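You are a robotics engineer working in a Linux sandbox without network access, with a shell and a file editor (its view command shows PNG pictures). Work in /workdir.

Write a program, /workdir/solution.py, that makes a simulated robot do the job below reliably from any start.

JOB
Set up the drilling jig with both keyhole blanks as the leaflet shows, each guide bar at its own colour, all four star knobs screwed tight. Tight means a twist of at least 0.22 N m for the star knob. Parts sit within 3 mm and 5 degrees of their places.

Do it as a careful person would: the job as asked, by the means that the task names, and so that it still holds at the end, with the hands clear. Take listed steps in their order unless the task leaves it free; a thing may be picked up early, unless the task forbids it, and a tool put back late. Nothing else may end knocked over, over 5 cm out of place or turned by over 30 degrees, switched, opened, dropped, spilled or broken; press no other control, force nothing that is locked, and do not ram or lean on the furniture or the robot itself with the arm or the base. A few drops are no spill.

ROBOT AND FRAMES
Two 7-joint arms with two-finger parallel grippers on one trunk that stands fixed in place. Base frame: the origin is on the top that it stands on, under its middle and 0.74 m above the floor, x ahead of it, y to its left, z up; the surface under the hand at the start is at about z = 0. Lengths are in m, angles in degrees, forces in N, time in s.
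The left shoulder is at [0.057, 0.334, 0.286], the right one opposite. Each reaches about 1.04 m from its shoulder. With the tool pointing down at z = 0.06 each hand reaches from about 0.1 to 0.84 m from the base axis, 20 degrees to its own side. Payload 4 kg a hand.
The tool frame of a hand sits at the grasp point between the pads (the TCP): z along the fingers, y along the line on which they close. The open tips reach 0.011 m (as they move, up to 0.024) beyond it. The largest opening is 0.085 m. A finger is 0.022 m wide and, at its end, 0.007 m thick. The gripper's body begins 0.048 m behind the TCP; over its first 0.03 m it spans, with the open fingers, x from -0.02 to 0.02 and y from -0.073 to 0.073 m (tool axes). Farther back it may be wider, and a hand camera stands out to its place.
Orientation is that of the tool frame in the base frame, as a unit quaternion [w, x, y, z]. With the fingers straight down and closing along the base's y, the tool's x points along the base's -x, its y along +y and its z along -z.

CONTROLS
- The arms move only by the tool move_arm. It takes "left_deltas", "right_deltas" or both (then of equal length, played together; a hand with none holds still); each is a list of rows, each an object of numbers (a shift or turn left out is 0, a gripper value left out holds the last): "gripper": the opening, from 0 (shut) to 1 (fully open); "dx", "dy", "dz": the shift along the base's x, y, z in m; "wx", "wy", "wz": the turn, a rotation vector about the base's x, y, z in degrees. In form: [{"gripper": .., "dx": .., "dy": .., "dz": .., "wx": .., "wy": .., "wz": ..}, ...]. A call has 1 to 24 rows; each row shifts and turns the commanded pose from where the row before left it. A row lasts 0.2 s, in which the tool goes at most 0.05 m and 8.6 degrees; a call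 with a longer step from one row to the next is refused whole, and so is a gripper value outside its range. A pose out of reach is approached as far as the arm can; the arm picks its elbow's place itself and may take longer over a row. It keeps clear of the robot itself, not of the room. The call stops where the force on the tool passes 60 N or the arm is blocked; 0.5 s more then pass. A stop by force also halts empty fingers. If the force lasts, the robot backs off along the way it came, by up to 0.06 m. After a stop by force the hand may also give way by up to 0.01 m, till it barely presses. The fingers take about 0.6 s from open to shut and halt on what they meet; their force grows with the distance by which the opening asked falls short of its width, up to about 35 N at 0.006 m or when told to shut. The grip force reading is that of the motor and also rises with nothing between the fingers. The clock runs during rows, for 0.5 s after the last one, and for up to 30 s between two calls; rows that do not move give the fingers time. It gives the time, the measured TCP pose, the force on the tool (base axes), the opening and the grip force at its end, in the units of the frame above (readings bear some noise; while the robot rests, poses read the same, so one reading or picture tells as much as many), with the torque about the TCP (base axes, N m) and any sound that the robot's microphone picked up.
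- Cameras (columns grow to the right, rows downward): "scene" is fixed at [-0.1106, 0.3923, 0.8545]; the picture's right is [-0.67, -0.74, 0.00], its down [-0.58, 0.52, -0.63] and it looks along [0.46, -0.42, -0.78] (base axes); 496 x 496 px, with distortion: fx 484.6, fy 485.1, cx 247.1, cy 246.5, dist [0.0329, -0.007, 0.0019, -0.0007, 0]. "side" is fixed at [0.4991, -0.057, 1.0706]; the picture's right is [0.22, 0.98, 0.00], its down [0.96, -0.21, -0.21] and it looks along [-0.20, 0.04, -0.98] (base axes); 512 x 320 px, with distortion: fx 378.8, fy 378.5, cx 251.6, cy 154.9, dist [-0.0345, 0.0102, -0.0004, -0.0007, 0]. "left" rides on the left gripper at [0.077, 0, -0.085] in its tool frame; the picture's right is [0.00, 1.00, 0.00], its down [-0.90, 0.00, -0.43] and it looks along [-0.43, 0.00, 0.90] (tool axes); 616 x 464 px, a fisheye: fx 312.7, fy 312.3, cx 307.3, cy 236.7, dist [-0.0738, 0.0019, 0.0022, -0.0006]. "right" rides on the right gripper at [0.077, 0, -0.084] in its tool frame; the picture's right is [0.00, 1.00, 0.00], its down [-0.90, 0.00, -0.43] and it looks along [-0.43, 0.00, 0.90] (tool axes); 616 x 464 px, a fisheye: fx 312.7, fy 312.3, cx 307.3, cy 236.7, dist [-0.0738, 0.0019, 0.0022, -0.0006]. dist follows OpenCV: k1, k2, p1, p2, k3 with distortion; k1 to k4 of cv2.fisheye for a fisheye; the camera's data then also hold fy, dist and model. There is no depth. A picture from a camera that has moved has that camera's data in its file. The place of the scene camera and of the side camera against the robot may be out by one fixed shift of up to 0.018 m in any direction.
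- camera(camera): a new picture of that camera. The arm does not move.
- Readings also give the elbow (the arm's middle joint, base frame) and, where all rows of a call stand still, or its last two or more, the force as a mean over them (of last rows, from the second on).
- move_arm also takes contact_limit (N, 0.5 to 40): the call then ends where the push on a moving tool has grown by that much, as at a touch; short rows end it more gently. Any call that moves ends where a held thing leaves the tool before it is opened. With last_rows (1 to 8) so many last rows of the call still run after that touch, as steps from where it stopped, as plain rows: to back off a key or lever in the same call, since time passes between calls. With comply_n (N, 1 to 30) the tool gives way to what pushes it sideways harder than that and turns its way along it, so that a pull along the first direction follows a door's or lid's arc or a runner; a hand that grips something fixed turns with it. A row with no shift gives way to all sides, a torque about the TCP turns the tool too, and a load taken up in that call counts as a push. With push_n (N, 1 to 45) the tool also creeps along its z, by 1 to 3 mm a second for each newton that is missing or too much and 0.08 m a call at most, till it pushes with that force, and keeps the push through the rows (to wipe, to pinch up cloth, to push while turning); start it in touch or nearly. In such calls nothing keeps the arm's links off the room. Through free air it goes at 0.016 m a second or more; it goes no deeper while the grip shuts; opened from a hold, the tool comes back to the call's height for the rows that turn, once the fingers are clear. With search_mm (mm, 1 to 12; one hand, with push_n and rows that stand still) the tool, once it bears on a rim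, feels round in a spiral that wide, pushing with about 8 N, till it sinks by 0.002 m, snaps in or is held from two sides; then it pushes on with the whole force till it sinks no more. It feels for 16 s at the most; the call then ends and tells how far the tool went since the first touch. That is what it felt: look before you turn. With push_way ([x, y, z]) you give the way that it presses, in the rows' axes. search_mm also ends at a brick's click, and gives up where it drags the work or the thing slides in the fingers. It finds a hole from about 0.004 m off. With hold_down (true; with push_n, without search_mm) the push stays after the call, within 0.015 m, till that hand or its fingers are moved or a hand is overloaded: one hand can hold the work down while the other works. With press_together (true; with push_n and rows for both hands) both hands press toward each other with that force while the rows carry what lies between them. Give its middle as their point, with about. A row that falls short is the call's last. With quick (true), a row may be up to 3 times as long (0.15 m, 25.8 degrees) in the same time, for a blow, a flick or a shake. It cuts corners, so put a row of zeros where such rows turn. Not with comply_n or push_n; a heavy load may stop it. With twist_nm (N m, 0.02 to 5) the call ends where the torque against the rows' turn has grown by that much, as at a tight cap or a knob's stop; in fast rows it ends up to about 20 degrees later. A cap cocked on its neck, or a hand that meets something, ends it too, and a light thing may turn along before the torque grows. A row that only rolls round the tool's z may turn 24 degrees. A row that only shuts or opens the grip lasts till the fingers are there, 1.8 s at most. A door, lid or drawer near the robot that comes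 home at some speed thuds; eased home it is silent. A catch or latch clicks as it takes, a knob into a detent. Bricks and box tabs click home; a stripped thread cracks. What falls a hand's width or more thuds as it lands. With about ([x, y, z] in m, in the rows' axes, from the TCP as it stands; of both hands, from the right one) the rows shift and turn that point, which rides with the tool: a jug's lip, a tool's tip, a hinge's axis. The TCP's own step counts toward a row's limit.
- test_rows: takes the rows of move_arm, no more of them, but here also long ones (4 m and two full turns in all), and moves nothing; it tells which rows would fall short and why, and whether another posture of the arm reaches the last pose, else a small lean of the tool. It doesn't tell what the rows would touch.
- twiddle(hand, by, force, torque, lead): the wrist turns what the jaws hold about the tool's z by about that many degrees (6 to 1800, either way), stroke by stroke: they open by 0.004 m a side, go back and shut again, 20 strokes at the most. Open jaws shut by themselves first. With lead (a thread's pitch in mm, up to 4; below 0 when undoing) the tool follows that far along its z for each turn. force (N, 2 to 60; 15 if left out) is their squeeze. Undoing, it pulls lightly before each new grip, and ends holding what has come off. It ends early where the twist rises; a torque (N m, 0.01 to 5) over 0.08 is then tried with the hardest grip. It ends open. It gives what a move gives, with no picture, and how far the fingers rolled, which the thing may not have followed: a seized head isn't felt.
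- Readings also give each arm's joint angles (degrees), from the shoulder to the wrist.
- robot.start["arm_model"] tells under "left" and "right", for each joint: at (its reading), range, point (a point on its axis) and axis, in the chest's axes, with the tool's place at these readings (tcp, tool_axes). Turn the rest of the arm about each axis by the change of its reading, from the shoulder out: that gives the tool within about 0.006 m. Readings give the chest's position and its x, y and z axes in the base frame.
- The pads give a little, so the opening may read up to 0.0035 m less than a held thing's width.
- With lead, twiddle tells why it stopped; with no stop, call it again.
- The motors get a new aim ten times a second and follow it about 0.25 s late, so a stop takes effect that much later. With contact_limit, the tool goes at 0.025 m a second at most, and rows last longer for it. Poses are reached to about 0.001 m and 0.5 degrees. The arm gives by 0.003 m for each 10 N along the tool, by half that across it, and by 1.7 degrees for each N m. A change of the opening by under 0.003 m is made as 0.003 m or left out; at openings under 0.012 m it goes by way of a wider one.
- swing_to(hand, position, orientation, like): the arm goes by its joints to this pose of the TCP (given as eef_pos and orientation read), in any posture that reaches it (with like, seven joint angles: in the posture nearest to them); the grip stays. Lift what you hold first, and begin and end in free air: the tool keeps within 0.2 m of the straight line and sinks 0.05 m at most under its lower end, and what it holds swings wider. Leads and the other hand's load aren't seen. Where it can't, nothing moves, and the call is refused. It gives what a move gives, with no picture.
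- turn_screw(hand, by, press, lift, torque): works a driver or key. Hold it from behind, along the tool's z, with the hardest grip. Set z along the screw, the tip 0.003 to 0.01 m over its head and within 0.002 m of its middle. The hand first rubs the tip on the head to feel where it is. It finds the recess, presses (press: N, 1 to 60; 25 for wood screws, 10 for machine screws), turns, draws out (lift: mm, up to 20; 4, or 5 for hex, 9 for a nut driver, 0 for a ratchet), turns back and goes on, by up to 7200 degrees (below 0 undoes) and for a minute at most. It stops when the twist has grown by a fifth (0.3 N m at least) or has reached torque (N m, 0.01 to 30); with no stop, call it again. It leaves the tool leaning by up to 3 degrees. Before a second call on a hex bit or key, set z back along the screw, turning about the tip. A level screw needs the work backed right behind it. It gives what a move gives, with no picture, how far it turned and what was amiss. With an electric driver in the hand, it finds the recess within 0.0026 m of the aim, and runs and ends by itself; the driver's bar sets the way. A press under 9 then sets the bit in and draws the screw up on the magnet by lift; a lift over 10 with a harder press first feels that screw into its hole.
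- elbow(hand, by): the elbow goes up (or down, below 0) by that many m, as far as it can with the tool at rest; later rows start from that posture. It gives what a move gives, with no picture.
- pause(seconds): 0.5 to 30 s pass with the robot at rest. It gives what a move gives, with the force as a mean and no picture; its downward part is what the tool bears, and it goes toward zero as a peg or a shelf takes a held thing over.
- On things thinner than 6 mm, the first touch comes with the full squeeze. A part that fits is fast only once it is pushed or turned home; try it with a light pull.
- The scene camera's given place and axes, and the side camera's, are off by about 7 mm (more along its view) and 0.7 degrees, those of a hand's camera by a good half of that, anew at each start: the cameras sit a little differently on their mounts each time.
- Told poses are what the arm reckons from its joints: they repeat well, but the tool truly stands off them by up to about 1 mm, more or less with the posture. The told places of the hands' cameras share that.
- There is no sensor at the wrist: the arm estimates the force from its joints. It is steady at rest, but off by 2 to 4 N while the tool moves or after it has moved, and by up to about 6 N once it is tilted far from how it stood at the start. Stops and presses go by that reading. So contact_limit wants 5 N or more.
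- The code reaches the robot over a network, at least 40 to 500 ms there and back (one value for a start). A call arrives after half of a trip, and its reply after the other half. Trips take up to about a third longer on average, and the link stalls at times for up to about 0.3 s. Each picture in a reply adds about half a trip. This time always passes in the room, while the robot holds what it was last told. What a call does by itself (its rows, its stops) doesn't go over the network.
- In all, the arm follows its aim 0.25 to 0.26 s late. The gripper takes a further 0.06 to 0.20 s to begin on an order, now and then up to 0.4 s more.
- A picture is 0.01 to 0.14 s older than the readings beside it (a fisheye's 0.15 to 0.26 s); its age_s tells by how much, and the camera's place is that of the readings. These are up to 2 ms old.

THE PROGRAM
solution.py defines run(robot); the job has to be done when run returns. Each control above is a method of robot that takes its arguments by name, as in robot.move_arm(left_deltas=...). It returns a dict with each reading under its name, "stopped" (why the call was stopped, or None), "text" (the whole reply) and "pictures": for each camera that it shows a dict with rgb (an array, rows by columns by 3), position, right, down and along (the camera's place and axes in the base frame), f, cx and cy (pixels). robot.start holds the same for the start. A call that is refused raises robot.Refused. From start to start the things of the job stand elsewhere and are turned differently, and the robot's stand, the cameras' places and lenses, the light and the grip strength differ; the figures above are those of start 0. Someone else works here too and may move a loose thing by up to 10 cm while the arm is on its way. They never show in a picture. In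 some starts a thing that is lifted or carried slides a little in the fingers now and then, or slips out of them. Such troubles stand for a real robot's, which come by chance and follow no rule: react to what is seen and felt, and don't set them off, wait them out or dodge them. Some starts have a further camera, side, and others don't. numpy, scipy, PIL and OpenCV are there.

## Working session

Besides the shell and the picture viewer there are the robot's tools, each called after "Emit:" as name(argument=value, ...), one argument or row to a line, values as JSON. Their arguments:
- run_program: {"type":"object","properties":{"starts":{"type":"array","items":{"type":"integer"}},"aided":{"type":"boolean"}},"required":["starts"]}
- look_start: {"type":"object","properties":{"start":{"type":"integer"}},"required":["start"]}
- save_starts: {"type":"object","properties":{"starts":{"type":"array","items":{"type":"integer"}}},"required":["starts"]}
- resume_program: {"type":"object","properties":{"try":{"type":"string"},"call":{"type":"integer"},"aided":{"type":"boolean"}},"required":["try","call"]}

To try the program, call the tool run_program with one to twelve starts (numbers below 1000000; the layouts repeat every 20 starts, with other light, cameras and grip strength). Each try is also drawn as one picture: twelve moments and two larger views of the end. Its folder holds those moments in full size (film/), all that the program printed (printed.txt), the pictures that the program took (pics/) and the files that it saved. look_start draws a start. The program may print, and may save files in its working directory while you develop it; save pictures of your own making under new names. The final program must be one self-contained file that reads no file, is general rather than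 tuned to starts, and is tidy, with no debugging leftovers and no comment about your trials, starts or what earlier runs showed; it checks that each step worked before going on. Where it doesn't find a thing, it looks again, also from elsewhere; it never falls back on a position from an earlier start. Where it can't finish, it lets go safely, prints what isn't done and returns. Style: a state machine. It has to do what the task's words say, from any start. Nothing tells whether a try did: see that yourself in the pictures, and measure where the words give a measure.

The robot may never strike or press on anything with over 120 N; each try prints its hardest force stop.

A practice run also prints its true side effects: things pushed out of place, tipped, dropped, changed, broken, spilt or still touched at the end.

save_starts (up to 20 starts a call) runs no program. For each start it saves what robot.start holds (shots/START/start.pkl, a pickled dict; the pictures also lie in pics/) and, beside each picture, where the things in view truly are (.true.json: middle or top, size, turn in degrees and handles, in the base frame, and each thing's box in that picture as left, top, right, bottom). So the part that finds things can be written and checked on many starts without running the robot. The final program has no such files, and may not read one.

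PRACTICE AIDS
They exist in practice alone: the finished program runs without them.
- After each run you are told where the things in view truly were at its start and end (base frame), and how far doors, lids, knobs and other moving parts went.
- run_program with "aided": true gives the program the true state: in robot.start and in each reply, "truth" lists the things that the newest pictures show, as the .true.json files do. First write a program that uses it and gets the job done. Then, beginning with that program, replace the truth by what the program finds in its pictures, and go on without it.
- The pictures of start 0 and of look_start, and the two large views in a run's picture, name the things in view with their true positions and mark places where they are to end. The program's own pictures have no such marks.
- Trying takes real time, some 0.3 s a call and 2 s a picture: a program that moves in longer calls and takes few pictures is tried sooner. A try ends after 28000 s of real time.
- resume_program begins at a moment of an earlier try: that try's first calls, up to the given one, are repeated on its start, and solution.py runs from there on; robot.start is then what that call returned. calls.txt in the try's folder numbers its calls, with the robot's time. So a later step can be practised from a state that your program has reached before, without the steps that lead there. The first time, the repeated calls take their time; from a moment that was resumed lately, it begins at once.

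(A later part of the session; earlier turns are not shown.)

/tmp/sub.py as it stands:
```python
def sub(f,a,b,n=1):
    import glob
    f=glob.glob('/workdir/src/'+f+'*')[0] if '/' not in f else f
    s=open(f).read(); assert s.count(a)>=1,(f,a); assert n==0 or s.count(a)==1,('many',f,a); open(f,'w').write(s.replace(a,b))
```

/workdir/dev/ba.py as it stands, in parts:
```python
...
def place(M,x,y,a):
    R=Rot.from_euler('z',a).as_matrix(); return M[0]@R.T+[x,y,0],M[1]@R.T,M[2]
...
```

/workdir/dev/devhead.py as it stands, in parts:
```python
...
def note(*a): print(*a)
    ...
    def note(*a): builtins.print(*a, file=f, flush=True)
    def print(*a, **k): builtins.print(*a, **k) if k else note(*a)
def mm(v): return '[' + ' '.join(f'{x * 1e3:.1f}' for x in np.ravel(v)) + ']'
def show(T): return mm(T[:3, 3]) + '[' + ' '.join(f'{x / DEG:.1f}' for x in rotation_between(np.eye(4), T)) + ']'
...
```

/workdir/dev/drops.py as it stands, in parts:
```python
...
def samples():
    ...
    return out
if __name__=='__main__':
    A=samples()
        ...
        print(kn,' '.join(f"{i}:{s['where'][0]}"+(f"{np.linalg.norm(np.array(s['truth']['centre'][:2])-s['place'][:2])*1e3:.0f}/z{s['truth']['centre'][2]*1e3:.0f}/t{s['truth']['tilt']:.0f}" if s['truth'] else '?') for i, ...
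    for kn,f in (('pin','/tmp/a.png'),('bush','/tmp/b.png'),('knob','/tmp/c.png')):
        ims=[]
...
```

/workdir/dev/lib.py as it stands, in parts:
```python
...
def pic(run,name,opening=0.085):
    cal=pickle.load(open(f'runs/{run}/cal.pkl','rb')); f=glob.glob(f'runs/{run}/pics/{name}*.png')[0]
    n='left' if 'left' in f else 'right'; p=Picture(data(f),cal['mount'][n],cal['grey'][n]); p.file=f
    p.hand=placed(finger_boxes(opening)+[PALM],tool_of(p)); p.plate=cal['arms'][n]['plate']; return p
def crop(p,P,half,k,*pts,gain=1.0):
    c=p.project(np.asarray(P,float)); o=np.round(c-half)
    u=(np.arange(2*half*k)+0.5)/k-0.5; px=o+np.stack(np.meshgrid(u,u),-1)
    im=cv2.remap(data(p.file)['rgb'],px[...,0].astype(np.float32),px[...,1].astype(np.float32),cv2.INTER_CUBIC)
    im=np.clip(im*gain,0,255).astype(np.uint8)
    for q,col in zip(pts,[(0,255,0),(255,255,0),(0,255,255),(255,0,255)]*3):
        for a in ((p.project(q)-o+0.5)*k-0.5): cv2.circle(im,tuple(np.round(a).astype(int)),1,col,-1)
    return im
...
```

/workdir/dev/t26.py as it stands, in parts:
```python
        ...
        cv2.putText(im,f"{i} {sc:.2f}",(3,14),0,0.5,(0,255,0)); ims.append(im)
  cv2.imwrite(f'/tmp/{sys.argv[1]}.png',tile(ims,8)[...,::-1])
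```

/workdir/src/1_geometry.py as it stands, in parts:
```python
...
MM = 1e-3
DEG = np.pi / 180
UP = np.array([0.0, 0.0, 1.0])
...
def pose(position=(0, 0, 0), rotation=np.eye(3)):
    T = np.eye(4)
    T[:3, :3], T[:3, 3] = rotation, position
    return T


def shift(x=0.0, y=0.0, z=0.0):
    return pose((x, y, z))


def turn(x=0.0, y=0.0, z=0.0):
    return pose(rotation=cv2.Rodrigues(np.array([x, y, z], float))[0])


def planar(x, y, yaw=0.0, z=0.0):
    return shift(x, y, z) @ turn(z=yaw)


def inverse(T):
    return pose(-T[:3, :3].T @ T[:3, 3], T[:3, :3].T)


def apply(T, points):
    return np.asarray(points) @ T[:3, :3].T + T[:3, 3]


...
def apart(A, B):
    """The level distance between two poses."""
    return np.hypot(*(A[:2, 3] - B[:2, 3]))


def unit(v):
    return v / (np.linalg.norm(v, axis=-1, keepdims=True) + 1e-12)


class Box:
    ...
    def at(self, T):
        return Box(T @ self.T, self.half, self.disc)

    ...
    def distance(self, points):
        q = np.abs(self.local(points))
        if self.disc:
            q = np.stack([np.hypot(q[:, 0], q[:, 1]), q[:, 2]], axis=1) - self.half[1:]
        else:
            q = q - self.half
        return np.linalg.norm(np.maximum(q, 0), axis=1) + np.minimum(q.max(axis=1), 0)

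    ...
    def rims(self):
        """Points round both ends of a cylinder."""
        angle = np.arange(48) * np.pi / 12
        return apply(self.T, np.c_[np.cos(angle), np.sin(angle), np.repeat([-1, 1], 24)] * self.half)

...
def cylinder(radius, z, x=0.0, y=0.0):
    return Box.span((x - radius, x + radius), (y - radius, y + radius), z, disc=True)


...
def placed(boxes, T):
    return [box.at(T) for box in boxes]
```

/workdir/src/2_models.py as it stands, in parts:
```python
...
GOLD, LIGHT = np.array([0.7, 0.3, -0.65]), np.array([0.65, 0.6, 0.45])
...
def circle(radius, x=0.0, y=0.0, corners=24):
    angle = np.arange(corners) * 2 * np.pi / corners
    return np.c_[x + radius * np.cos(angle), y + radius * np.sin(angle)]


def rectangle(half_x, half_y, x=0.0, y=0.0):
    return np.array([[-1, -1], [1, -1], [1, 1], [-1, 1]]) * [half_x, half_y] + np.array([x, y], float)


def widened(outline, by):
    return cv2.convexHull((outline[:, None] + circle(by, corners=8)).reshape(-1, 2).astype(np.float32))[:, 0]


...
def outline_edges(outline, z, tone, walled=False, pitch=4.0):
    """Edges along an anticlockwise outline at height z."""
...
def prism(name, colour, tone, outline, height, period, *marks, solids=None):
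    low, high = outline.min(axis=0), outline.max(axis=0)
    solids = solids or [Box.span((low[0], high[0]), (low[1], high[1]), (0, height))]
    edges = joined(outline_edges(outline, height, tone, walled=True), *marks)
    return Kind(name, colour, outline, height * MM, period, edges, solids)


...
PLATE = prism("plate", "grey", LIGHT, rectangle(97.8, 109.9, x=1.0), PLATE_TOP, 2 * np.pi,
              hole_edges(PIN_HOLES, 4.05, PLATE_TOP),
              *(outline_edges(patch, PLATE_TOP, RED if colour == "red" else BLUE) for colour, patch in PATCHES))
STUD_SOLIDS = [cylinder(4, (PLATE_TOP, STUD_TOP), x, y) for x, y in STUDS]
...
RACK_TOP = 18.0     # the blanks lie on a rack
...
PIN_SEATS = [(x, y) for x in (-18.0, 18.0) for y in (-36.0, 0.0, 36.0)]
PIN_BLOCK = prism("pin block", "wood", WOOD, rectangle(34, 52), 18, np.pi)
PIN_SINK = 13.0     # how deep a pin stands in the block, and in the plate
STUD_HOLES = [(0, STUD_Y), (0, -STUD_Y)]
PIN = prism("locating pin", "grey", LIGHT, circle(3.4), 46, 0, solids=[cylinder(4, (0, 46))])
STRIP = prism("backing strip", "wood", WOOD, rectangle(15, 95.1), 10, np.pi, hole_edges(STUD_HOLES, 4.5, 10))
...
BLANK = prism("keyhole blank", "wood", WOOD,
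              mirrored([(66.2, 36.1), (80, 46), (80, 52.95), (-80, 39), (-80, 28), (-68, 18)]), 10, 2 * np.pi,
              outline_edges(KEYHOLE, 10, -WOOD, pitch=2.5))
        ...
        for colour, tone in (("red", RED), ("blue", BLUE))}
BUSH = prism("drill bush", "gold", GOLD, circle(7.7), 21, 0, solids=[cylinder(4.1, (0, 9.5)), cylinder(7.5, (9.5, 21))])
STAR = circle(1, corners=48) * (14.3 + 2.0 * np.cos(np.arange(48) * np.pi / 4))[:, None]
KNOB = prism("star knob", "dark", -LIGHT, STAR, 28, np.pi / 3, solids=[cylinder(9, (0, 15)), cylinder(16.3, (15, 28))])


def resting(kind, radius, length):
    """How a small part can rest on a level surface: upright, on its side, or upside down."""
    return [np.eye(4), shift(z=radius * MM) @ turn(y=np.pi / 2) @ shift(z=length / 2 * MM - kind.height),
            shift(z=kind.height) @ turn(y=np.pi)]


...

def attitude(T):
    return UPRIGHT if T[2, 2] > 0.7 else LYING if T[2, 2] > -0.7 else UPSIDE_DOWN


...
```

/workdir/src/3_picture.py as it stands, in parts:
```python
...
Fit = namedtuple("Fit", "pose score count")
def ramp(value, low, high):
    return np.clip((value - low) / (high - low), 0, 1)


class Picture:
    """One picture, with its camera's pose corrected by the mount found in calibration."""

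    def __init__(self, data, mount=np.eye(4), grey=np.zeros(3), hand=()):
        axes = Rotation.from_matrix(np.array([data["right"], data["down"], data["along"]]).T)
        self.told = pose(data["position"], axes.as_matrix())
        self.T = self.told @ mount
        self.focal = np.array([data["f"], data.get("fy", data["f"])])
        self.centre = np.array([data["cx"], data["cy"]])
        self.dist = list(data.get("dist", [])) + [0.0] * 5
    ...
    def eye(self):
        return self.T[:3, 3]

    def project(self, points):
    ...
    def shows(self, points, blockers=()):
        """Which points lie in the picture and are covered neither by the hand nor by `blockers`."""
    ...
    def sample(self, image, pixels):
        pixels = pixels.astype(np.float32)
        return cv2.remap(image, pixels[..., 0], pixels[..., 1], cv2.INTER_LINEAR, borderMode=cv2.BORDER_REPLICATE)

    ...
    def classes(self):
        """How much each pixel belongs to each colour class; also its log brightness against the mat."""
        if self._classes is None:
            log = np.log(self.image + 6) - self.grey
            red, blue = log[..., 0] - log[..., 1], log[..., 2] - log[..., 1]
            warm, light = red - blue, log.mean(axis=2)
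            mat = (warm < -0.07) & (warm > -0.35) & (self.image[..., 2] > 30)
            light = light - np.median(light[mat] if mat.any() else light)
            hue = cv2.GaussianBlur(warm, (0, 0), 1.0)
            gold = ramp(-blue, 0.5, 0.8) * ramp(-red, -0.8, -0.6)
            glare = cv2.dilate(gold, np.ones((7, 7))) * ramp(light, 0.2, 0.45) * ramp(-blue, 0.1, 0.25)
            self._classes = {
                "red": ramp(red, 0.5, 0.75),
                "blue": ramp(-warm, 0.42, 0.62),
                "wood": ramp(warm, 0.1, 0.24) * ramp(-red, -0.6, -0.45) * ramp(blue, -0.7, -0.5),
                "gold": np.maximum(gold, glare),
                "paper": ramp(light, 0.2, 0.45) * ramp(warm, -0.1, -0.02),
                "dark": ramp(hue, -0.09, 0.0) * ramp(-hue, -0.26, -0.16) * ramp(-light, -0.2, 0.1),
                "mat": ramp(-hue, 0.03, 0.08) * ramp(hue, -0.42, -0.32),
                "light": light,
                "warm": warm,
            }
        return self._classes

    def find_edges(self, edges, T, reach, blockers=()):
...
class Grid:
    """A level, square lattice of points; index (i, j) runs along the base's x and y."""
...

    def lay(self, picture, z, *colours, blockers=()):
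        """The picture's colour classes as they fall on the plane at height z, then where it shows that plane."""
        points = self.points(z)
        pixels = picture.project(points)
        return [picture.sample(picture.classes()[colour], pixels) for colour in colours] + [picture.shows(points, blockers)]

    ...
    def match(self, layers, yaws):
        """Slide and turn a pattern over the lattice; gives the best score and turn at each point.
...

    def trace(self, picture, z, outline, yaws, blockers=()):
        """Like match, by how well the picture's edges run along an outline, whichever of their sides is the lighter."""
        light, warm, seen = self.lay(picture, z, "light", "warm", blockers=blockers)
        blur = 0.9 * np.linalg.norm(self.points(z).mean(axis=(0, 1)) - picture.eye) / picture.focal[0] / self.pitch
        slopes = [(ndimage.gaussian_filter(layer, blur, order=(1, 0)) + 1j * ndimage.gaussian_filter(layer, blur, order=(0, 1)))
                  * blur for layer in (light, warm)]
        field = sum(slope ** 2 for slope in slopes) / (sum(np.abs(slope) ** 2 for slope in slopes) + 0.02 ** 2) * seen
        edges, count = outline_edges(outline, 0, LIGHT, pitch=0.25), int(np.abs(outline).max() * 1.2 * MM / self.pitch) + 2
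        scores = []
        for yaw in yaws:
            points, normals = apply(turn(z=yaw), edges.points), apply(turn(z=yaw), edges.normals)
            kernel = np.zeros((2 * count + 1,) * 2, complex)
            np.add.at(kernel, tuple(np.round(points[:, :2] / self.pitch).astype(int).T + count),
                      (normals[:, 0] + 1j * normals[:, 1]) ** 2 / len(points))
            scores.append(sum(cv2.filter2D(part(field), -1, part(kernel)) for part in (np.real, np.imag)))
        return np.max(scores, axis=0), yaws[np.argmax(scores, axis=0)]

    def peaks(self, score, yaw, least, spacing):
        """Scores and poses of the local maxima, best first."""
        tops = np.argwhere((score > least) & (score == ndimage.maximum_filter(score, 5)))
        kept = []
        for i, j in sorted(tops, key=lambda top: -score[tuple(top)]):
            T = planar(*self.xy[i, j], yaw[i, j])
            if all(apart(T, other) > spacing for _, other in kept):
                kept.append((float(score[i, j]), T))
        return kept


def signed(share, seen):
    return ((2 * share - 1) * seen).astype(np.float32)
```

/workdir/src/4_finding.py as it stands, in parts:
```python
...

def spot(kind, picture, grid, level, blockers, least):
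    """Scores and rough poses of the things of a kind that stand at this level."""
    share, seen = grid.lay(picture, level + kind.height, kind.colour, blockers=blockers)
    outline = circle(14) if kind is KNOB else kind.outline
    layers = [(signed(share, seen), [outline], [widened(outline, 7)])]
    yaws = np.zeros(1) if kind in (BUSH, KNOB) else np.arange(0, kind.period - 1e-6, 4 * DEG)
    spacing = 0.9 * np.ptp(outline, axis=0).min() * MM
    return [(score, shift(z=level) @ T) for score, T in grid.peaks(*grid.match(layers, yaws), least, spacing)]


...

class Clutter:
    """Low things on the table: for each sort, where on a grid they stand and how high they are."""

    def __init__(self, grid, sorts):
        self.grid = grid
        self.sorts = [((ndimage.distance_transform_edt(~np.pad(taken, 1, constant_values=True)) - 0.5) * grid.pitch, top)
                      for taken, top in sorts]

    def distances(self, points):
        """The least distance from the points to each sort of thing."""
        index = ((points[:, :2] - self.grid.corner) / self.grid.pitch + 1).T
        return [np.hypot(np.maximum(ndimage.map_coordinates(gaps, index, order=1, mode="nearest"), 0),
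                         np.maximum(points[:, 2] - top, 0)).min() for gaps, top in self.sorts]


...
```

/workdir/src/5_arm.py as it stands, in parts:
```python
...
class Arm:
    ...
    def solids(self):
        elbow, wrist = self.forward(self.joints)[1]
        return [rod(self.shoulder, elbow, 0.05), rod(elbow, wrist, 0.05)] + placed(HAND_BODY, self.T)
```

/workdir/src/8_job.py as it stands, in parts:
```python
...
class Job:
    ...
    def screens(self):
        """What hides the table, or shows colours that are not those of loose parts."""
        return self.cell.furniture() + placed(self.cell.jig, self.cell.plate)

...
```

```bash
cd /workdir; cp -r src dev/src_v19; cat dev/sub.py; python3 - <<'E'
import sys; sys.path.insert(0,'dev'); from sub import sub
sub('2','PIN = prism("locating pin", "grey",','PIN = prism("locating pin", "steel",')
sub('2','''solids=[cylinder(4.1, (0, 9.5)), cylinder(7.5, (9.5, 21))])''','''solids=[cylinder(4.5, (0, 9.5)), cylinder(7.6, (9.5, 21))])''')
sub('2','solids=[cylinder(9, (0, 15)), cylinder(16.3, (15, 28))])','solids=[cylinder(9, (0, 16)), cylinder(16.3, (16, 28))])')
s=open('src/2_models.py').read()
a=s.index('def resting('); b=s.index('def attitude(')
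s=s[:a].rstrip('\n')+'''

# The small parts: the rims of the cylinders that make up their silhouettes, and the tilts at which they come to rest.
LOBES = [cylinder(13.3, (16, 28))] + [cylinder(4.3, (16, 28), x, y) for x, y in circle(12, corners=6)]
RIMS = {kind: np.array([box.rims() for box in boxes])
        for kind, boxes in ((PIN, [cylinder(3.7, (0, 46))]), (BUSH, BUSH.solids), (KNOB, KNOB.solids[:1] + LOBES))}
TILTS = {PIN: (0, 90, 65), BUSH: (0, 90, 180), KNOB: (0, 70, 180, 90)}
UPRIGHT, LYING, UPSIDE_DOWN = range(3)
WOOD_TOPS = 10 * MM, 19 * MM        # of strips, racks and blocks, on which a small part may have landed


def tilted(kind, x, y, z, yaw, tilt):
    """The pose of a small part with its middle at x, y, z; a knob on its side has two lobes down."""
    return planar(x, y, yaw, z) @ turn(y=tilt) @ turn(z=kind.period / 2) @ shift(z=-kind.height / 2)


def middle_of(kind, T):
    return apply(T, kind.height / 2 * UP)


def level_of(kind, T):
    return apply(T, RIMS[kind])[..., 2].min()


def resting(kind, tilt):
    """The pose of a small part that rests on the origin."""
    T = tilted(kind, 0, 0, 0, 0, tilt * DEG)
    return shift(z=-level_of(kind, T)) @ T


'''+s[b:]
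open('src/2_models.py','w').write(s)

sub('3','''            self._classes = {
                "red": ramp(red, 0.5, 0.75),
                "blue": ramp(-warm, 0.42, 0.62),
                "wood": ramp(warm, 0.1, 0.24) * ramp(-red, -0.6, -0.45) * ramp(blue, -0.7, -0.5),
''','''            wood = ramp(warm, 0.1, 0.24) * ramp(-red, -0.6, -0.45) * ramp(blue, -0.7, -0.5)
            mat = ramp(-hue, 0.03, 0.08) * ramp(hue, -0.42, -0.32)
            self._classes = {
                "red": ramp(red, 0.5, 0.75),
                "blue": ramp(-warm, 0.42, 0.62),
                "wood": wood,
''')
sub('3','''                "mat": ramp(-hue, 0.03, 0.08) * ramp(hue, -0.42, -0.32),
                "light": light,
                "warm": warm,
            }
        return self._classes
''','''                "mat": mat,
                "steel": 1 - np.maximum(mat, wood),
                "light": light,
                "warm": warm,
                "grain": grain([light, warm], 0.6),
            }
        return self._classes

    def contour(self, rims):
        """Pixels round the silhouette of some cylinders, and outward normals as long as their share of it."""
        pixels = self.project(rims)
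        corner = pixels.min(axis=(0, 1)) - 1
        fine = np.round((pixels - corner) * 4).astype(np.int32)
        mask = np.zeros(fine.max(axis=(0, 1))[::-1] + 4, np.uint8)
        for rim in fine:
            cv2.fillConvexPoly(mask, cv2.convexHull(rim), 1)
        line = cv2.findContours(mask, cv2.RETR_EXTERNAL, cv2.CHAIN_APPROX_NONE)[0][0][:, 0]
        normals = (np.roll(line, 4, axis=0) - np.roll(line, -4, axis=0))[::5, ::-1] * [1, -1]
        return line[::5] / 4 + corner, normals / np.linalg.norm(normals, axis=1).sum()

    def likeness(self, kind, T, shifts=np.zeros((1, 3))):
        """How well edges and colours bear out a small part's silhouette, about 0 to 1, at T moved by each shift."""
        line, normals = self.contour(apply(T, RIMS[kind]))
        middle, out, classes = middle_of(kind, T), unit(normals), self.classes()
        pixels = (line + (self.project(middle + shifts) - self.project(middle))[:, None]).astype(np.float32)
        edge = (self.sample(classes["grain"], pixels) * doubled(out)).sum(axis=2)
        step = self.sample(classes[kind.colour], pixels - 2 * out) - self.sample(classes[kind.colour], pixels + 2 * out)
        return (0.77 * edge + 0.23 * step) @ np.linalg.norm(normals, axis=1)
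''')
sub('3','''class Picture:
''','''def doubled(v):
    """Plane vectors with their angles doubled and their lengths squared, so that opposite ones agree."""
    return np.stack([v[..., 0] ** 2 - v[..., 1] ** 2, 2 * v[..., 0] * v[..., 1]], axis=-1)


def grain(layers, blur):
    """Across which direction (doubled) an edge runs at each point of the layers, whichever side is the lighter."""
    slopes = [np.dstack([ndimage.gaussian_filter(layer, blur, order=order) for order in ((0, 1), (1, 0))]) for layer in layers]
    power = sum((slope ** 2).sum(axis=2) for slope in slopes)
    usual = (power + ndimage.gaussian_filter(power, 1.5)) / 2 + 0.015 ** 2
    return (sum(map(doubled, slopes)) / usual[..., None]).astype(np.float32)


class Picture:
''')
s=open('src/3_picture.py').read()
a=s.index('    def trace(self'); b=s.index('    def peaks(')
s=s[:a]+'''    def trace(self, picture, z, outline, yaws, blockers=()):
        """Like match, by how well the picture's edges run along an outline."""
        *layers, seen = self.lay(picture, z, "light", "warm", blockers=blockers)
        field = grain(layers, 0.6) * seen[..., None]
        edges, count = outline_edges(outline, 0, LIGHT, pitch=0.25), int(np.abs(outline).max() * 1.2 * MM / self.pitch) + 2
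        scores = []
        for yaw in yaws:
            points, normals = apply(turn(z=yaw), edges.points), apply(turn(z=yaw), edges.normals)
            kernel = np.zeros((2 * count + 1, 2 * count + 1, 2))
            np.add.at(kernel, tuple(np.round(points[:, :2] / self.pitch).astype(int).T + count), doubled(normals[:, 1::-1]))
            scores.append(sum(cv2.filter2D(field[..., i], -1, kernel[..., i]) for i in (0, 1)) / len(points))
        return np.max(scores, axis=0), yaws[np.argmax(scores, axis=0)]

'''+s[b:]
open('src/3_picture.py','w').write(s)
sub('3','''    def lay(self, picture, z''','''    def heights(self, boxes):
        """How high the upright boxes reach over each point."""
        tops = [(box.T[2, 3] + box.half[2]) * (box.distance(self.points(box.T[2, 3]).reshape(-1, 3)) < 0) for box in boxes]
        return np.max(tops, axis=0).reshape(self.xy.shape[:2])

    def lay(self, picture, z''')

s=open('src/4_finding.py').read()
a=s.index('def spot(kind'); b=s.index('class Clutter')
s=s[:a]+'''def spot(kind, picture, grid, screens, least):
    """Scores and rough poses of the things of a kind; the small ones may also lie on top of the screens."""
    if kind in RIMS:
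        level = np.minimum(grid.heights(screens), 0.07)
    else:
        level = np.full(grid.xy.shape[:2], RACK_TOP * MM * (kind is BLANK))
    if kind is PIN:
        scores = [grid.trace(picture, np.maximum(level, top) + 4 * MM, rectangle(23, 3.7), np.arange(0, 180, 6) * DEG, screens)
                  for top in (0, WOOD_TOPS[1])]
        return sorted((hit for score in scores for hit in grid.peaks(*score, least, 0.015)), key=lambda hit: -hit[0])
    share, seen = grid.lay(picture, level + kind.height, kind.colour, blockers=screens)
    outline = circle(14) if kind is KNOB else kind.outline
    layers = [(signed(share, seen), [outline], [widened(outline, 7)])]
    yaws = np.zeros(1) if kind in RIMS else np.arange(0, kind.period - 1e-6, 4 * DEG)
    hits = grid.peaks(*grid.match(layers, yaws), least, 0.9 * np.ptp(outline, axis=0).min() * MM)
    return [(score, shift(z=level.min()) @ T) for score, T in hits]


def settle(kind, pictures, T):
    """Move a small part from T until its silhouette fits the pictures best; its height and tilt change only for good reason."""
    middle, arm = shift(*middle_of(kind, T)), kind.height / 2

    def moved(step):
        x, y, z, spin, tip = step * MM
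        return shift(x, y, z) @ middle @ turn(z=spin / arm) @ turn(*(tip / arm * T[:3, 2] @ turn(z=-90 * DEG)[:3, :3].T * [-1, -1, 0])) @ inverse(middle) @ T

    def gain(step):
        likeness = np.mean([picture.likeness(kind, moved(step))[0] for picture in pictures])
        return likeness - np.minimum(0.025 * np.abs(step[[2, 4]]), 0.08).sum()

    best = np.zeros(5)
    score = gain(best)
    for size in (1.5, 0.7, 0.3):
        for _ in range(6):
            before = score
            for move in np.vstack([np.eye(5), -np.eye(5)]) * size:
                if (better := gain(best + move)) > score:
                    best, score = best + move, better
            if score == before:
                break
    return Fit(moved(best), float(score), len(pictures))


def locate(kind, pictures, place, ground):
    """The pose near a place in which a small part fits the pictures best; it rests on the table, the ground boxes or wood."""
    grid, guesses = Grid(place, 0.015, 1.2 * MM), []
    floor, shifts = grid.heights(ground).ravel(), (grid.points(0.0) - np.r_[place[:2], 0]).reshape(-1, 3)
    for level, tilt in itertools.product(np.unique(np.r_[floor, WOOD_TOPS]), TILTS[kind]):
        doubts = np.where(floor > level + 2 * MM, 1, 0.07 * (floor != level))
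        period = 2 * np.pi if tilt % 180 else kind.period or DEG
        poses = [planar(*place[:2], yaw, level) @ resting(kind, tilt) for yaw in np.arange(0, period, 5 * MM / kind.height)]
        if doubts.min() < 1:
            scores = np.array([np.mean([picture.likeness(kind, T, shifts) for picture in pictures], axis=0) - doubts for T in poses])
            i, j = np.unravel_index(scores.argmax(), scores.shape)
            guesses.append((scores[i, j], doubts[j], shift(*shifts[j]) @ poses[i]))
    fits = [(settle(kind, pictures, T), doubt) for _, doubt, T in sorted(guesses, key=lambda guess: -guess[0])[:4]]
    return max((fit._replace(score=fit.score - doubt) for fit, doubt in fits), key=lambda fit: fit.score)


def measure(kind, picture, T, within, blockers=()):
    """The exact pose of a large thing that rests at most about `within` from T."""
    reach = round(np.clip(within * picture.focal[0] / np.linalg.norm(T[:3, 3] - picture.eye), 4, 9))
    return picture.fit(kind.edges, T, [within, within, 0.6 * MM, 0.002, 0.002, 0.1], (reach, 4, 2, 2), blockers)


def find_pins(picture, block):
    """The pins that stand in the block: their tops are not wooden."""
    poses = [block @ shift(x * MM, y * MM, PIN_BLOCK.height - PIN_SINK * MM) for x, y in PIN_SEATS]
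    return [T for T in poses if shows_pin(picture, T)]


def shows_pin(picture, T):
    top = apply(T, np.c_[circle(1.5 * MM, corners=8), np.full(8, PIN.height)])
    return picture.shows(top).all() and picture.share("wood", top) < 0.5


def examine(kind, picture, place, blockers):
    """The exact poses of the large things of a kind that a close picture shows round a place, the nearest first."""
    poses = []
    for _, T in spot(kind, picture, Grid(place, 0.22, 2 * MM), blockers, 0.55):
        fit = max((measure(kind, picture, T @ turn(z=yaw), 6 * MM, blockers) for yaw in (0, np.pi)), key=lambda fit: fit.score)
        note(f"   {kind.name} {show(fit.pose)} {_:.2f} edge {fit.score:.2f} {fit.count}")  # DEV
        if fit.score > 0.6 and fit.count > 0.25 * len(kind.edges.points):
            poses.append(fit.pose)
    return sorted(poses, key=lambda T: apart(T, pose(place)))


'''+s[b:]
open('src/4_finding.py','w').write(s)
sub('4','''    middle, arm = shift(*middle_of(kind, T)), kind.height / 2

    def moved(step):
        x, y, z, spin, tip = step * MM
        return shift(x, y, z) @ middle @ turn(z=spin / arm) @ turn(*(tip / arm * T[:3, 2] @ turn(z=-90 * DEG)[:3, :3].T * [-1, -1, 0])) @ inverse(middle) @ T
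''','''    middle, hinge = shift(*middle_of(kind, T)), np.cross(UP, T[:3, 2])

    def moved(step):
        spin, tip = step[3:] * MM / (kind.height / 2)
        return shift(*step[:3] * MM) @ middle @ turn(z=spin) @ turn(*tip * hinge) @ inverse(middle) @ T
''')
E
cat > dev/t28.py <<'E'
import sys;sys.path.insert(0,'dev')
from drops import *
def tilt(T): return np.arccos(np.clip(T[2,2],-1,1))/DEG
def draw(kind,p,T,txt):
    c=middle_of(kind,T); im=crop(p,c,45,2,gain=1.5); o=np.round(p.project(c)-45)
    for q in (p.contour(apply(T,RIMS[kind]))[0][::2]-o+0.5)*2-0.5: cv2.circle(im,tuple(np.round(q).astype(int)),0,(0,255,0),-1)
    cv2.putText(im,txt,(3,14),0,0.5,(0,255,0)); return im
if __name__=='__main__':
  A=samples(); ims=[]; rg=np.random.default_rng(0)
  for i,s in enumerate(A):
    kind=s['kind']
    if sys.argv[1] not in kind.name or i in (0,6): continue
    ps=[pic(s['run'],f) for f in s['files']]; ground=placed(PLATE.solids+STUD_SOLIDS,ps[0].plate)
    t0=time.time(); hits=spot(kind,ps[0],Grid(s['place'],0.13,MM),ground,0.3); t1=time.time()
    if kind is KNOB:
        if not hits: print(i,'none'); continue
        c=min(hits,key=lambda h:apart(h[1],pose(s['place']))-0.1*h[0])[1][:3,3]+[0,0,.014]
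    else: c=np.array(s['truth']['centre'])
    k=[j for j,h in enumerate(hits) if apart(h[1],pose(c))<0.012]
    start=hits[k[0]][1][:3,3] if k else c+rg.uniform(-0.006,0.006,3)
    one=locate(kind,ps[1:2] if kind is not KNOB else ps[:1],start,ground)
    ps=[p for p in ps if p.shows(c[None])[0]]; t2=time.time()
    fit=locate(kind,ps,start,ground); T=fit.pose
    print(i,s['where'],f"hit {k[:1]} {hits[k[0]][0] if k else 0:.2f}/{len(hits)} best {hits[0][0] if hits else 0:.2f} | one {one.score:.2f} t{tilt(one.pose):.0f} l{level_of(kind,one.pose)*1e3:.0f} | {len(ps)} {fit.score:.2f} err {mm(middle_of(kind,T)-c)} level {level_of(kind,T)*1e3:.1f} tilt {tilt(T):.0f}/{s['truth']['tilt'] if s['truth'] else ''}",f"{t1-t0:.1f} {time.time()-t2:.1f}s",flush=True)
    ims+=[draw(kind,p,T,f"{i} {fit.score:.2f}") for p in ps[-2:]]
  cv2.imwrite(f'/tmp/{sys.argv[1]}.png',tile(ims,8)[...,::-1])
E
python3 - <<'E'
import sys; sys.path.insert(0,'/workdir/dev'); from sub import sub
import os; os.chdir('/workdir')
s=open('src/7_grips.py').read()
print([l for l in s.splitlines() if 'RESTS' in l or 'HEADS' in l])
E
export OMP_NUM_THREADS=1; (python3 dev/t28.py pin > /tmp/o1 2>&1 & (python3 dev/t28.py bush; python3 dev/t28.py knob) > /tmp/o2 2>&1; wait); cat /tmp/o1 /tmp/o2
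```

```text
def sub(f,a,b,n=1):
    import glob
    f=glob.glob('/workdir/src/'+f+'*')[0] if '/' not in f else f
    s=open(f).read(); assert s.count(a)>=1,(f,a); assert n==0 or s.count(a)==1,('many',f,a); open(f,'w').write(s.replace(a,b))
['    rest, width = RESTS[kind][how], SMALL_GRIPS[kind][0] * MM', '    axis = apply(rest, np.outer(kind.height - np.arange(0, HEADS[kind][1], 0.5) * MM, UP))', '    ends = [T, T @ RESTS[PIN][UPSIDE_DOWN]] if kind is PIN else [T]', '    if kind not in RESTS:', '    rests = RESTS.get(kind, [np.eye(4)])']
1 near hit [89] 0.57/219 best 0.95 | one 0.90 t0 l0 | 3 0.71 err [-1.1 0.8 -19.0] level 0.0 tilt 0/0 0.9 4.6s
2 mat hit [0] 0.90/84 best 0.90 | one 0.98 t90 l0 | 3 0.93 err [-1.3 0.3 -0.3] level 0.0 tilt 90/90 0.8 4.5s
3 plate hit [4] 0.90/209 best 0.94 | one 0.71 t90 l18 | 3 0.66 err [-1.1 1.3 0.4] level 18.7 tilt 90/90 0.8 3.0s
4 near hit [0] 1.07/258 best 1.07 | one 0.98 t65 l0 | 3 0.97 err [-0.3 0.3 -0.3] level 0.0 tilt 90/90 1.0 5.2s
16 near hit [2] 0.98/214 best 1.00 | one 0.96 t65 l0 | 3 0.96 err [0.0 -0.7 0.0] level 19.3 tilt 90/90 0.9 4.5s
17 near hit [2] 0.99/222 best 1.09 | one 0.98 t65 l19 | 3 0.95 err [-0.0 -0.8 -0.2] level 19.1 tilt 90/90 0.9 5.2s
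18 mat hit [] 0.00/104 best 0.85 | one 0.78 t0 l0 | 3 0.78 err [0.1 -1.6 -0.6] level -0.6 tilt 0/0 0.7 4.8s
19 plate hit [0] 0.88/173 best 0.88 | one 0.68 t90 l18 | 3 0.68 err [0.2 -0.1 -0.6] level 17.7 tilt 90/90 0.8 3.6s
20 near hit [138] 0.45/206 best 1.08 | one 0.97 t65 l0 | 3 0.74 err [-17.9 2.5 -38.3] level 0.0 tilt 90/0 0.9 4.8s
33 near hit [85] 0.61/214 best 1.14 | one 0.92 t0 l0 | 3 0.76 err [0.7 -0.6 -0.0] level 19.0 tilt 0/0 0.8 4.4s
34 near hit [4] 0.98/204 best 1.04 | one 0.93 t65 l0 | 3 0.89 err [1.0 -0.6 -0.3] level 19.0 tilt 90/90 0.8 5.1s
46 near hit [4] 0.96/223 best 1.02 | one 0.92 t65 l0 | 3 0.87 err [-0.7 -0.3 -0.3] level 0.0 tilt 90/90 0.9 5.5s
47 near hit [27] 0.78/186 best 0.96 | one 0.57 t65 l0 | 3 0.53 err [-0.1 0.0 -0.9] level 0.0 tilt 65/121 0.8 6.7s
48 mat hit [0] 0.82/101 best 0.82 | one 0.97 t90 l0 | 3 0.91 err [-0.7 0.3 0.0] level 0.3 tilt 90/90 1.0 4.2s
49 plate hit [0] 0.90/160 best 0.90 | one 0.72 t90 l18 | 3 0.71 err [-1.0 0.3 -0.3] level 18.0 tilt 90/90 0.8 3.4s
50 near hit [0] 1.09/183 best 1.09 | one 1.00 t65 l19 | 3 0.88 err [0.0 0.5 1.1] level 20.4 tilt 90/90 1.0 4.6s
61 near hit [12] 0.94/239 best 1.11 | one 0.70 t90 l0 | 3 0.64 err [0.0 -0.7 -0.3] level 0.0 tilt 90/90 0.9 5.3s
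62 near hit [112] 0.51/215 best 0.99 | one 0.78 t0 l0 | 3 0.64 err [-0.1 -0.7 -0.0] level 19.0 tilt 0/0 0.8 4.7s
63 mat hit [45] 0.55/127 best 0.96 | one 0.91 t0 l0 | 3 0.77 err [-0.5 -1.2 0.0] level 0.0 tilt 0/0 0.9 4.9s
64 plate hit [3] 0.79/186 best 0.90 | one 0.63 t90 l18 | 3 0.65 err [-0.6 -0.2 -0.3] level 18.0 tilt 90/90 0.8 3.6s
65 near hit [0] 0.98/209 best 0.98 | one 0.91 t65 l0 | 3 0.78 err [-0.1 -0.3 -0.3] level 19.0 tilt 90/90 1.0 4.5s
75 near hit [0] 1.03/217 best 1.03 | one 0.80 t65 l0 | 3 0.74 err [0.3 0.3 -0.3] level 19.0 tilt 90/91 0.8 5.6s
76 near hit [3] 0.99/202 best 1.00 | one 0.94 t65 l0 | 3 0.92 err [-0.5 -0.9 -9.9] level 0.0 tilt 65/90 0.9 5.2s
5 near hit [0] 0.67/1 best 0.67 | one 0.82 t180 l0 | 3 0.67 err [0.6 -1.0 -0.5] level 0.0 tilt 180/180 0.2 0.9s
7 near hit [1] 0.73/2 best 0.79 | one 0.94 t90 l-0 | 3 0.90 err [0.5 -0.5 -0.4] level 0.0 tilt 90/90 0.2 1.3s
11 plate hit [0] 0.74/6 best 0.74 | one 0.89 t90 l18 | 3 0.85 err [0.0 0.5 -0.4] level 18.0 tilt 90/90 0.2 0.8s
21 near hit [1] 0.77/4 best 0.84 | one 0.95 t92 l-0 | 3 0.92 err [-0.7 -1.0 -0.4] level 0.0 tilt 90/90 0.2 1.0s
22 near hit [1] 0.75/5 best 0.85 | one 0.94 t82 l-0 | 3 0.92 err [-0.8 -1.0 -0.4] level 0.0 tilt 90/90 0.2 1.1s
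23 near hit [2] 0.74/4 best 0.79 | one 1.12 t0 l0 | 3 1.05 err [-0.1 -0.6 -0.5] level 0.0 tilt 180/180 0.2 1.0s
27 plate hit [0] 0.76/5 best 0.76 | one 1.12 t180 l18 | 3 1.06 err [-0.2 -0.7 -0.5] level 18.0 tilt 180/180 0.2 0.8s
35 near hit [0] 0.80/2 best 0.80 | one 1.12 t0 l0 | 3 1.03 err [1.0 -0.4 -0.5] level 0.0 tilt 180/180 0.2 1.1s
36 near hit [0] 0.75/1 best 0.75 | one 0.96 t92 l-0 | 3 0.95 err [0.9 -0.6 -0.4] level 0.0 tilt 90/90 0.2 1.1s
37 near hit [0] 0.76/1 best 0.76 | one 0.98 t91 l-0 | 3 0.96 err [1.0 -1.3 -0.4] level -0.3 tilt 92/90 0.2 1.0s
41 plate hit [0] 0.75/4 best 0.75 | one 0.94 t94 l17 | 3 0.94 err [0.4 -0.4 -0.4] level 18.0 tilt 90/90 0.2 0.8s
51 near hit [0] 0.71/2 best 0.71 | one 0.85 t93 l-0 | 3 0.80 err [-0.9 0.4 -0.4] level 0.0 tilt 90/90 0.2 1.0s
52 near hit [0] 0.76/3 best 0.76 | one 0.88 t80 l-0 | 3 0.84 err [-0.4 -0.7 0.0] level 0.4 tilt 90/90 0.2 1.4s
53 near hit [0] 0.72/2 best 0.72 | one 0.88 t90 l-0 | 3 0.87 err [-1.3 0.3 -0.4] level 0.0 tilt 90/90 0.2 1.0s
66 near hit [1] 0.78/4 best 0.85 | one 0.90 t82 l-0 | 3 0.88 err [-0.5 -1.4 -0.1] level 0.3 tilt 90/90 0.2 1.3s
67 near hit [1] 0.77/4 best 0.81 | one 1.12 t0 l0 | 3 1.04 err [0.0 -1.3 -0.5] level 0.0 tilt 180/180 0.2 1.2s
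68 near hit [0] 0.65/1 best 0.65 | one 1.15 t180 l0 | 3 1.05 err [-0.6 0.0 -0.5] level 0.0 tilt 180/180 0.2 1.0s
71 plate hit [1] 0.77/6 best 0.83 | one 0.99 t90 l18 | 3 0.95 err [0.4 -0.5 -0.4] level 18.0 tilt 90/90 0.2 0.8s
77 near hit [2] 0.79/4 best 0.87 | one 0.92 t82 l-0 | 3 0.85 err [0.2 -0.5 -0.4] level -0.4 tilt 92/90 0.2 1.3s
81 plate hit [0] 0.77/6 best 0.77 | one 1.15 t0 l18 | 3 1.10 err [0.0 -0.0 -0.5] level 18.0 tilt 0/0 0.2 0.8s
8 near hit [0] 0.72/2 best 0.72 | one 0.83 t180 l0 | 3 0.67 err [-2.4 -2.4 1.8] level 1.8 tilt 180/ 0.2 4.1s
9 near hit [0] 0.61/1 best 0.61 | one 0.72 t67 l-0 | 3 0.71 err [0.3 -0.9 1.2] level 0.5 tilt 90/ 0.2 4.1s
10 near hit [0] 0.67/2 best 0.67 | one 0.90 t70 l0 | 3 0.88 err [-2.1 0.9 -0.8] level 0.0 tilt 70/ 0.2 3.9s
12 plate hit [1] 0.37/2 best 0.66 | one 0.87 t180 l18 | 2 0.86 err [8.1 4.8 18.0] level 18.0 tilt 180/ 0.4 2.0s
24 near hit [0] 0.80/2 best 0.80 | one 0.76 t180 l0 | 3 0.65 err [3.2 0.7 0.0] level 0.0 tilt 180/ 0.2 4.2s
25 near hit [0] 0.68/1 best 0.68 | one 0.91 t68 l0 | 3 0.89 err [-0.3 -0.3 -0.8] level -0.3 tilt 68/ 0.2 4.2s
26 near hit [0] 0.71/1 best 0.71 | one 0.95 t90 l1 | 3 0.85 err [-2.0 -0.4 0.7] level -0.3 tilt 91/ 0.2 4.0s
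28 none
38 near hit [0] 0.82/1 best 0.82 | one 0.94 t0 l0 | 3 0.91 err [-0.3 0.9 0.0] level 0.0 tilt 0/ 0.2 4.8s
39 near hit [0] 0.84/2 best 0.84 | one 0.86 t180 l0 | 3 0.80 err [-0.5 -3.6 1.0] level 1.0 tilt 180/ 0.2 4.3s
40 near hit [0] 0.68/2 best 0.68 | one 0.93 t70 l0 | 3 0.85 err [-1.2 0.9 0.5] level 1.3 tilt 70/ 0.2 4.3s
42 none
54 near hit [0] 0.71/6 best 0.71 | one 0.94 t70 l0 | 3 0.89 err [-0.3 -0.9 -0.8] level 0.0 tilt 70/ 0.2 4.6s
55 near hit [1] 0.65/4 best 0.71 | one 0.94 t70 l0 | 3 0.93 err [-3.1 2.4 -0.8] level 0.0 tilt 70/ 0.2 4.3s
56 near hit [1] 0.55/6 best 0.65 | one 0.83 t180 l0 | 3 0.78 err [2.4 -2.7 0.0] level 0.0 tilt 180/ 0.2 4.2s
69 near hit [0] 0.59/5 best 0.59 | one 0.80 t69 l-0 | 3 0.78 err [-2.3 0.0 -0.8] level -0.2 tilt 69/ 0.2 4.9s
70 near hit [0] 0.68/6 best 0.68 | one 0.77 t68 l-0 | 3 0.75 err [-1.7 1.5 0.2] level 1.0 tilt 70/ 0.2 4.3s
72 plate hit [1] 0.36/3 best 0.42 | one 0.39 t90 l18 | 3 0.24 err [-1.2 -1.6 17.2] level 17.9 tilt 72/ 0.2 3.4s
78 near hit [1] 0.61/2 best 0.81 | one 0.75 t69 l-0 | 3 0.72 err [-2.4 -0.4 -0.4] level 0.2 tilt 69/ 0.2 4.0s
79 near hit [0] 0.46/1 best 0.46 | one 0.64 t96 l-1 | 3 0.58 err [-1.9 6.0 0.7] level -1.4 tilt 96/ 0.2 4.3s
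80 near hit [1] 0.55/3 best 0.63 | one 0.77 t67 l-0 | 3 0.76 err [-1.2 4.3 -0.1] level 0.4 tilt 68/ 0.2 4.4s
82 plate hit [0] 0.37/1 best 0.37 | one 0.68 t92 l18 | 3 0.65 err [0.3 7.2 18.7] level 18.0 tilt 90/ 0.2 3.3s
```

```bash
cd /workdir; cat > dev/t29.py <<'E'
import sys;sys.path.insert(0,'dev')
from drops import *
A=samples(); ims=[]
for i in (3,17,19,34,47,49,61,64,75,76,46,65):
    s=A[i]; p=pic(s['run'],s['files'][0]); g=Grid(s['place'],0.06,0.5*MM); c=np.array(s['truth']['centre'])
    px=p.project(g.points(c[2])); rgb=np.clip(p.sample(p.image,px)*1.2,0,255).astype(np.uint8)
    light,warm,steel=[p.sample(p.classes()[k],px) for k in ('light','warm','steel')]
    top=cv2.morphologyEx(light,cv2.MORPH_TOPHAT,cv2.getStructuringElement(cv2.MORPH_ELLIPSE,(21,21)))
    gray=lambda a:np.repeat(np.clip(a*255,0,255).astype(np.uint8)[...,None],3,2)
    cv2.putText(rgb,str(i),(3,14),0,0.5,(0,255,0)); ims+=[rgb,gray(steel),gray(top*1.5)]
cv2.imwrite('/tmp/a.png',tile(ims,6)[...,::-1])
E
python3 dev/t29.py
```

```text
(no output)
```

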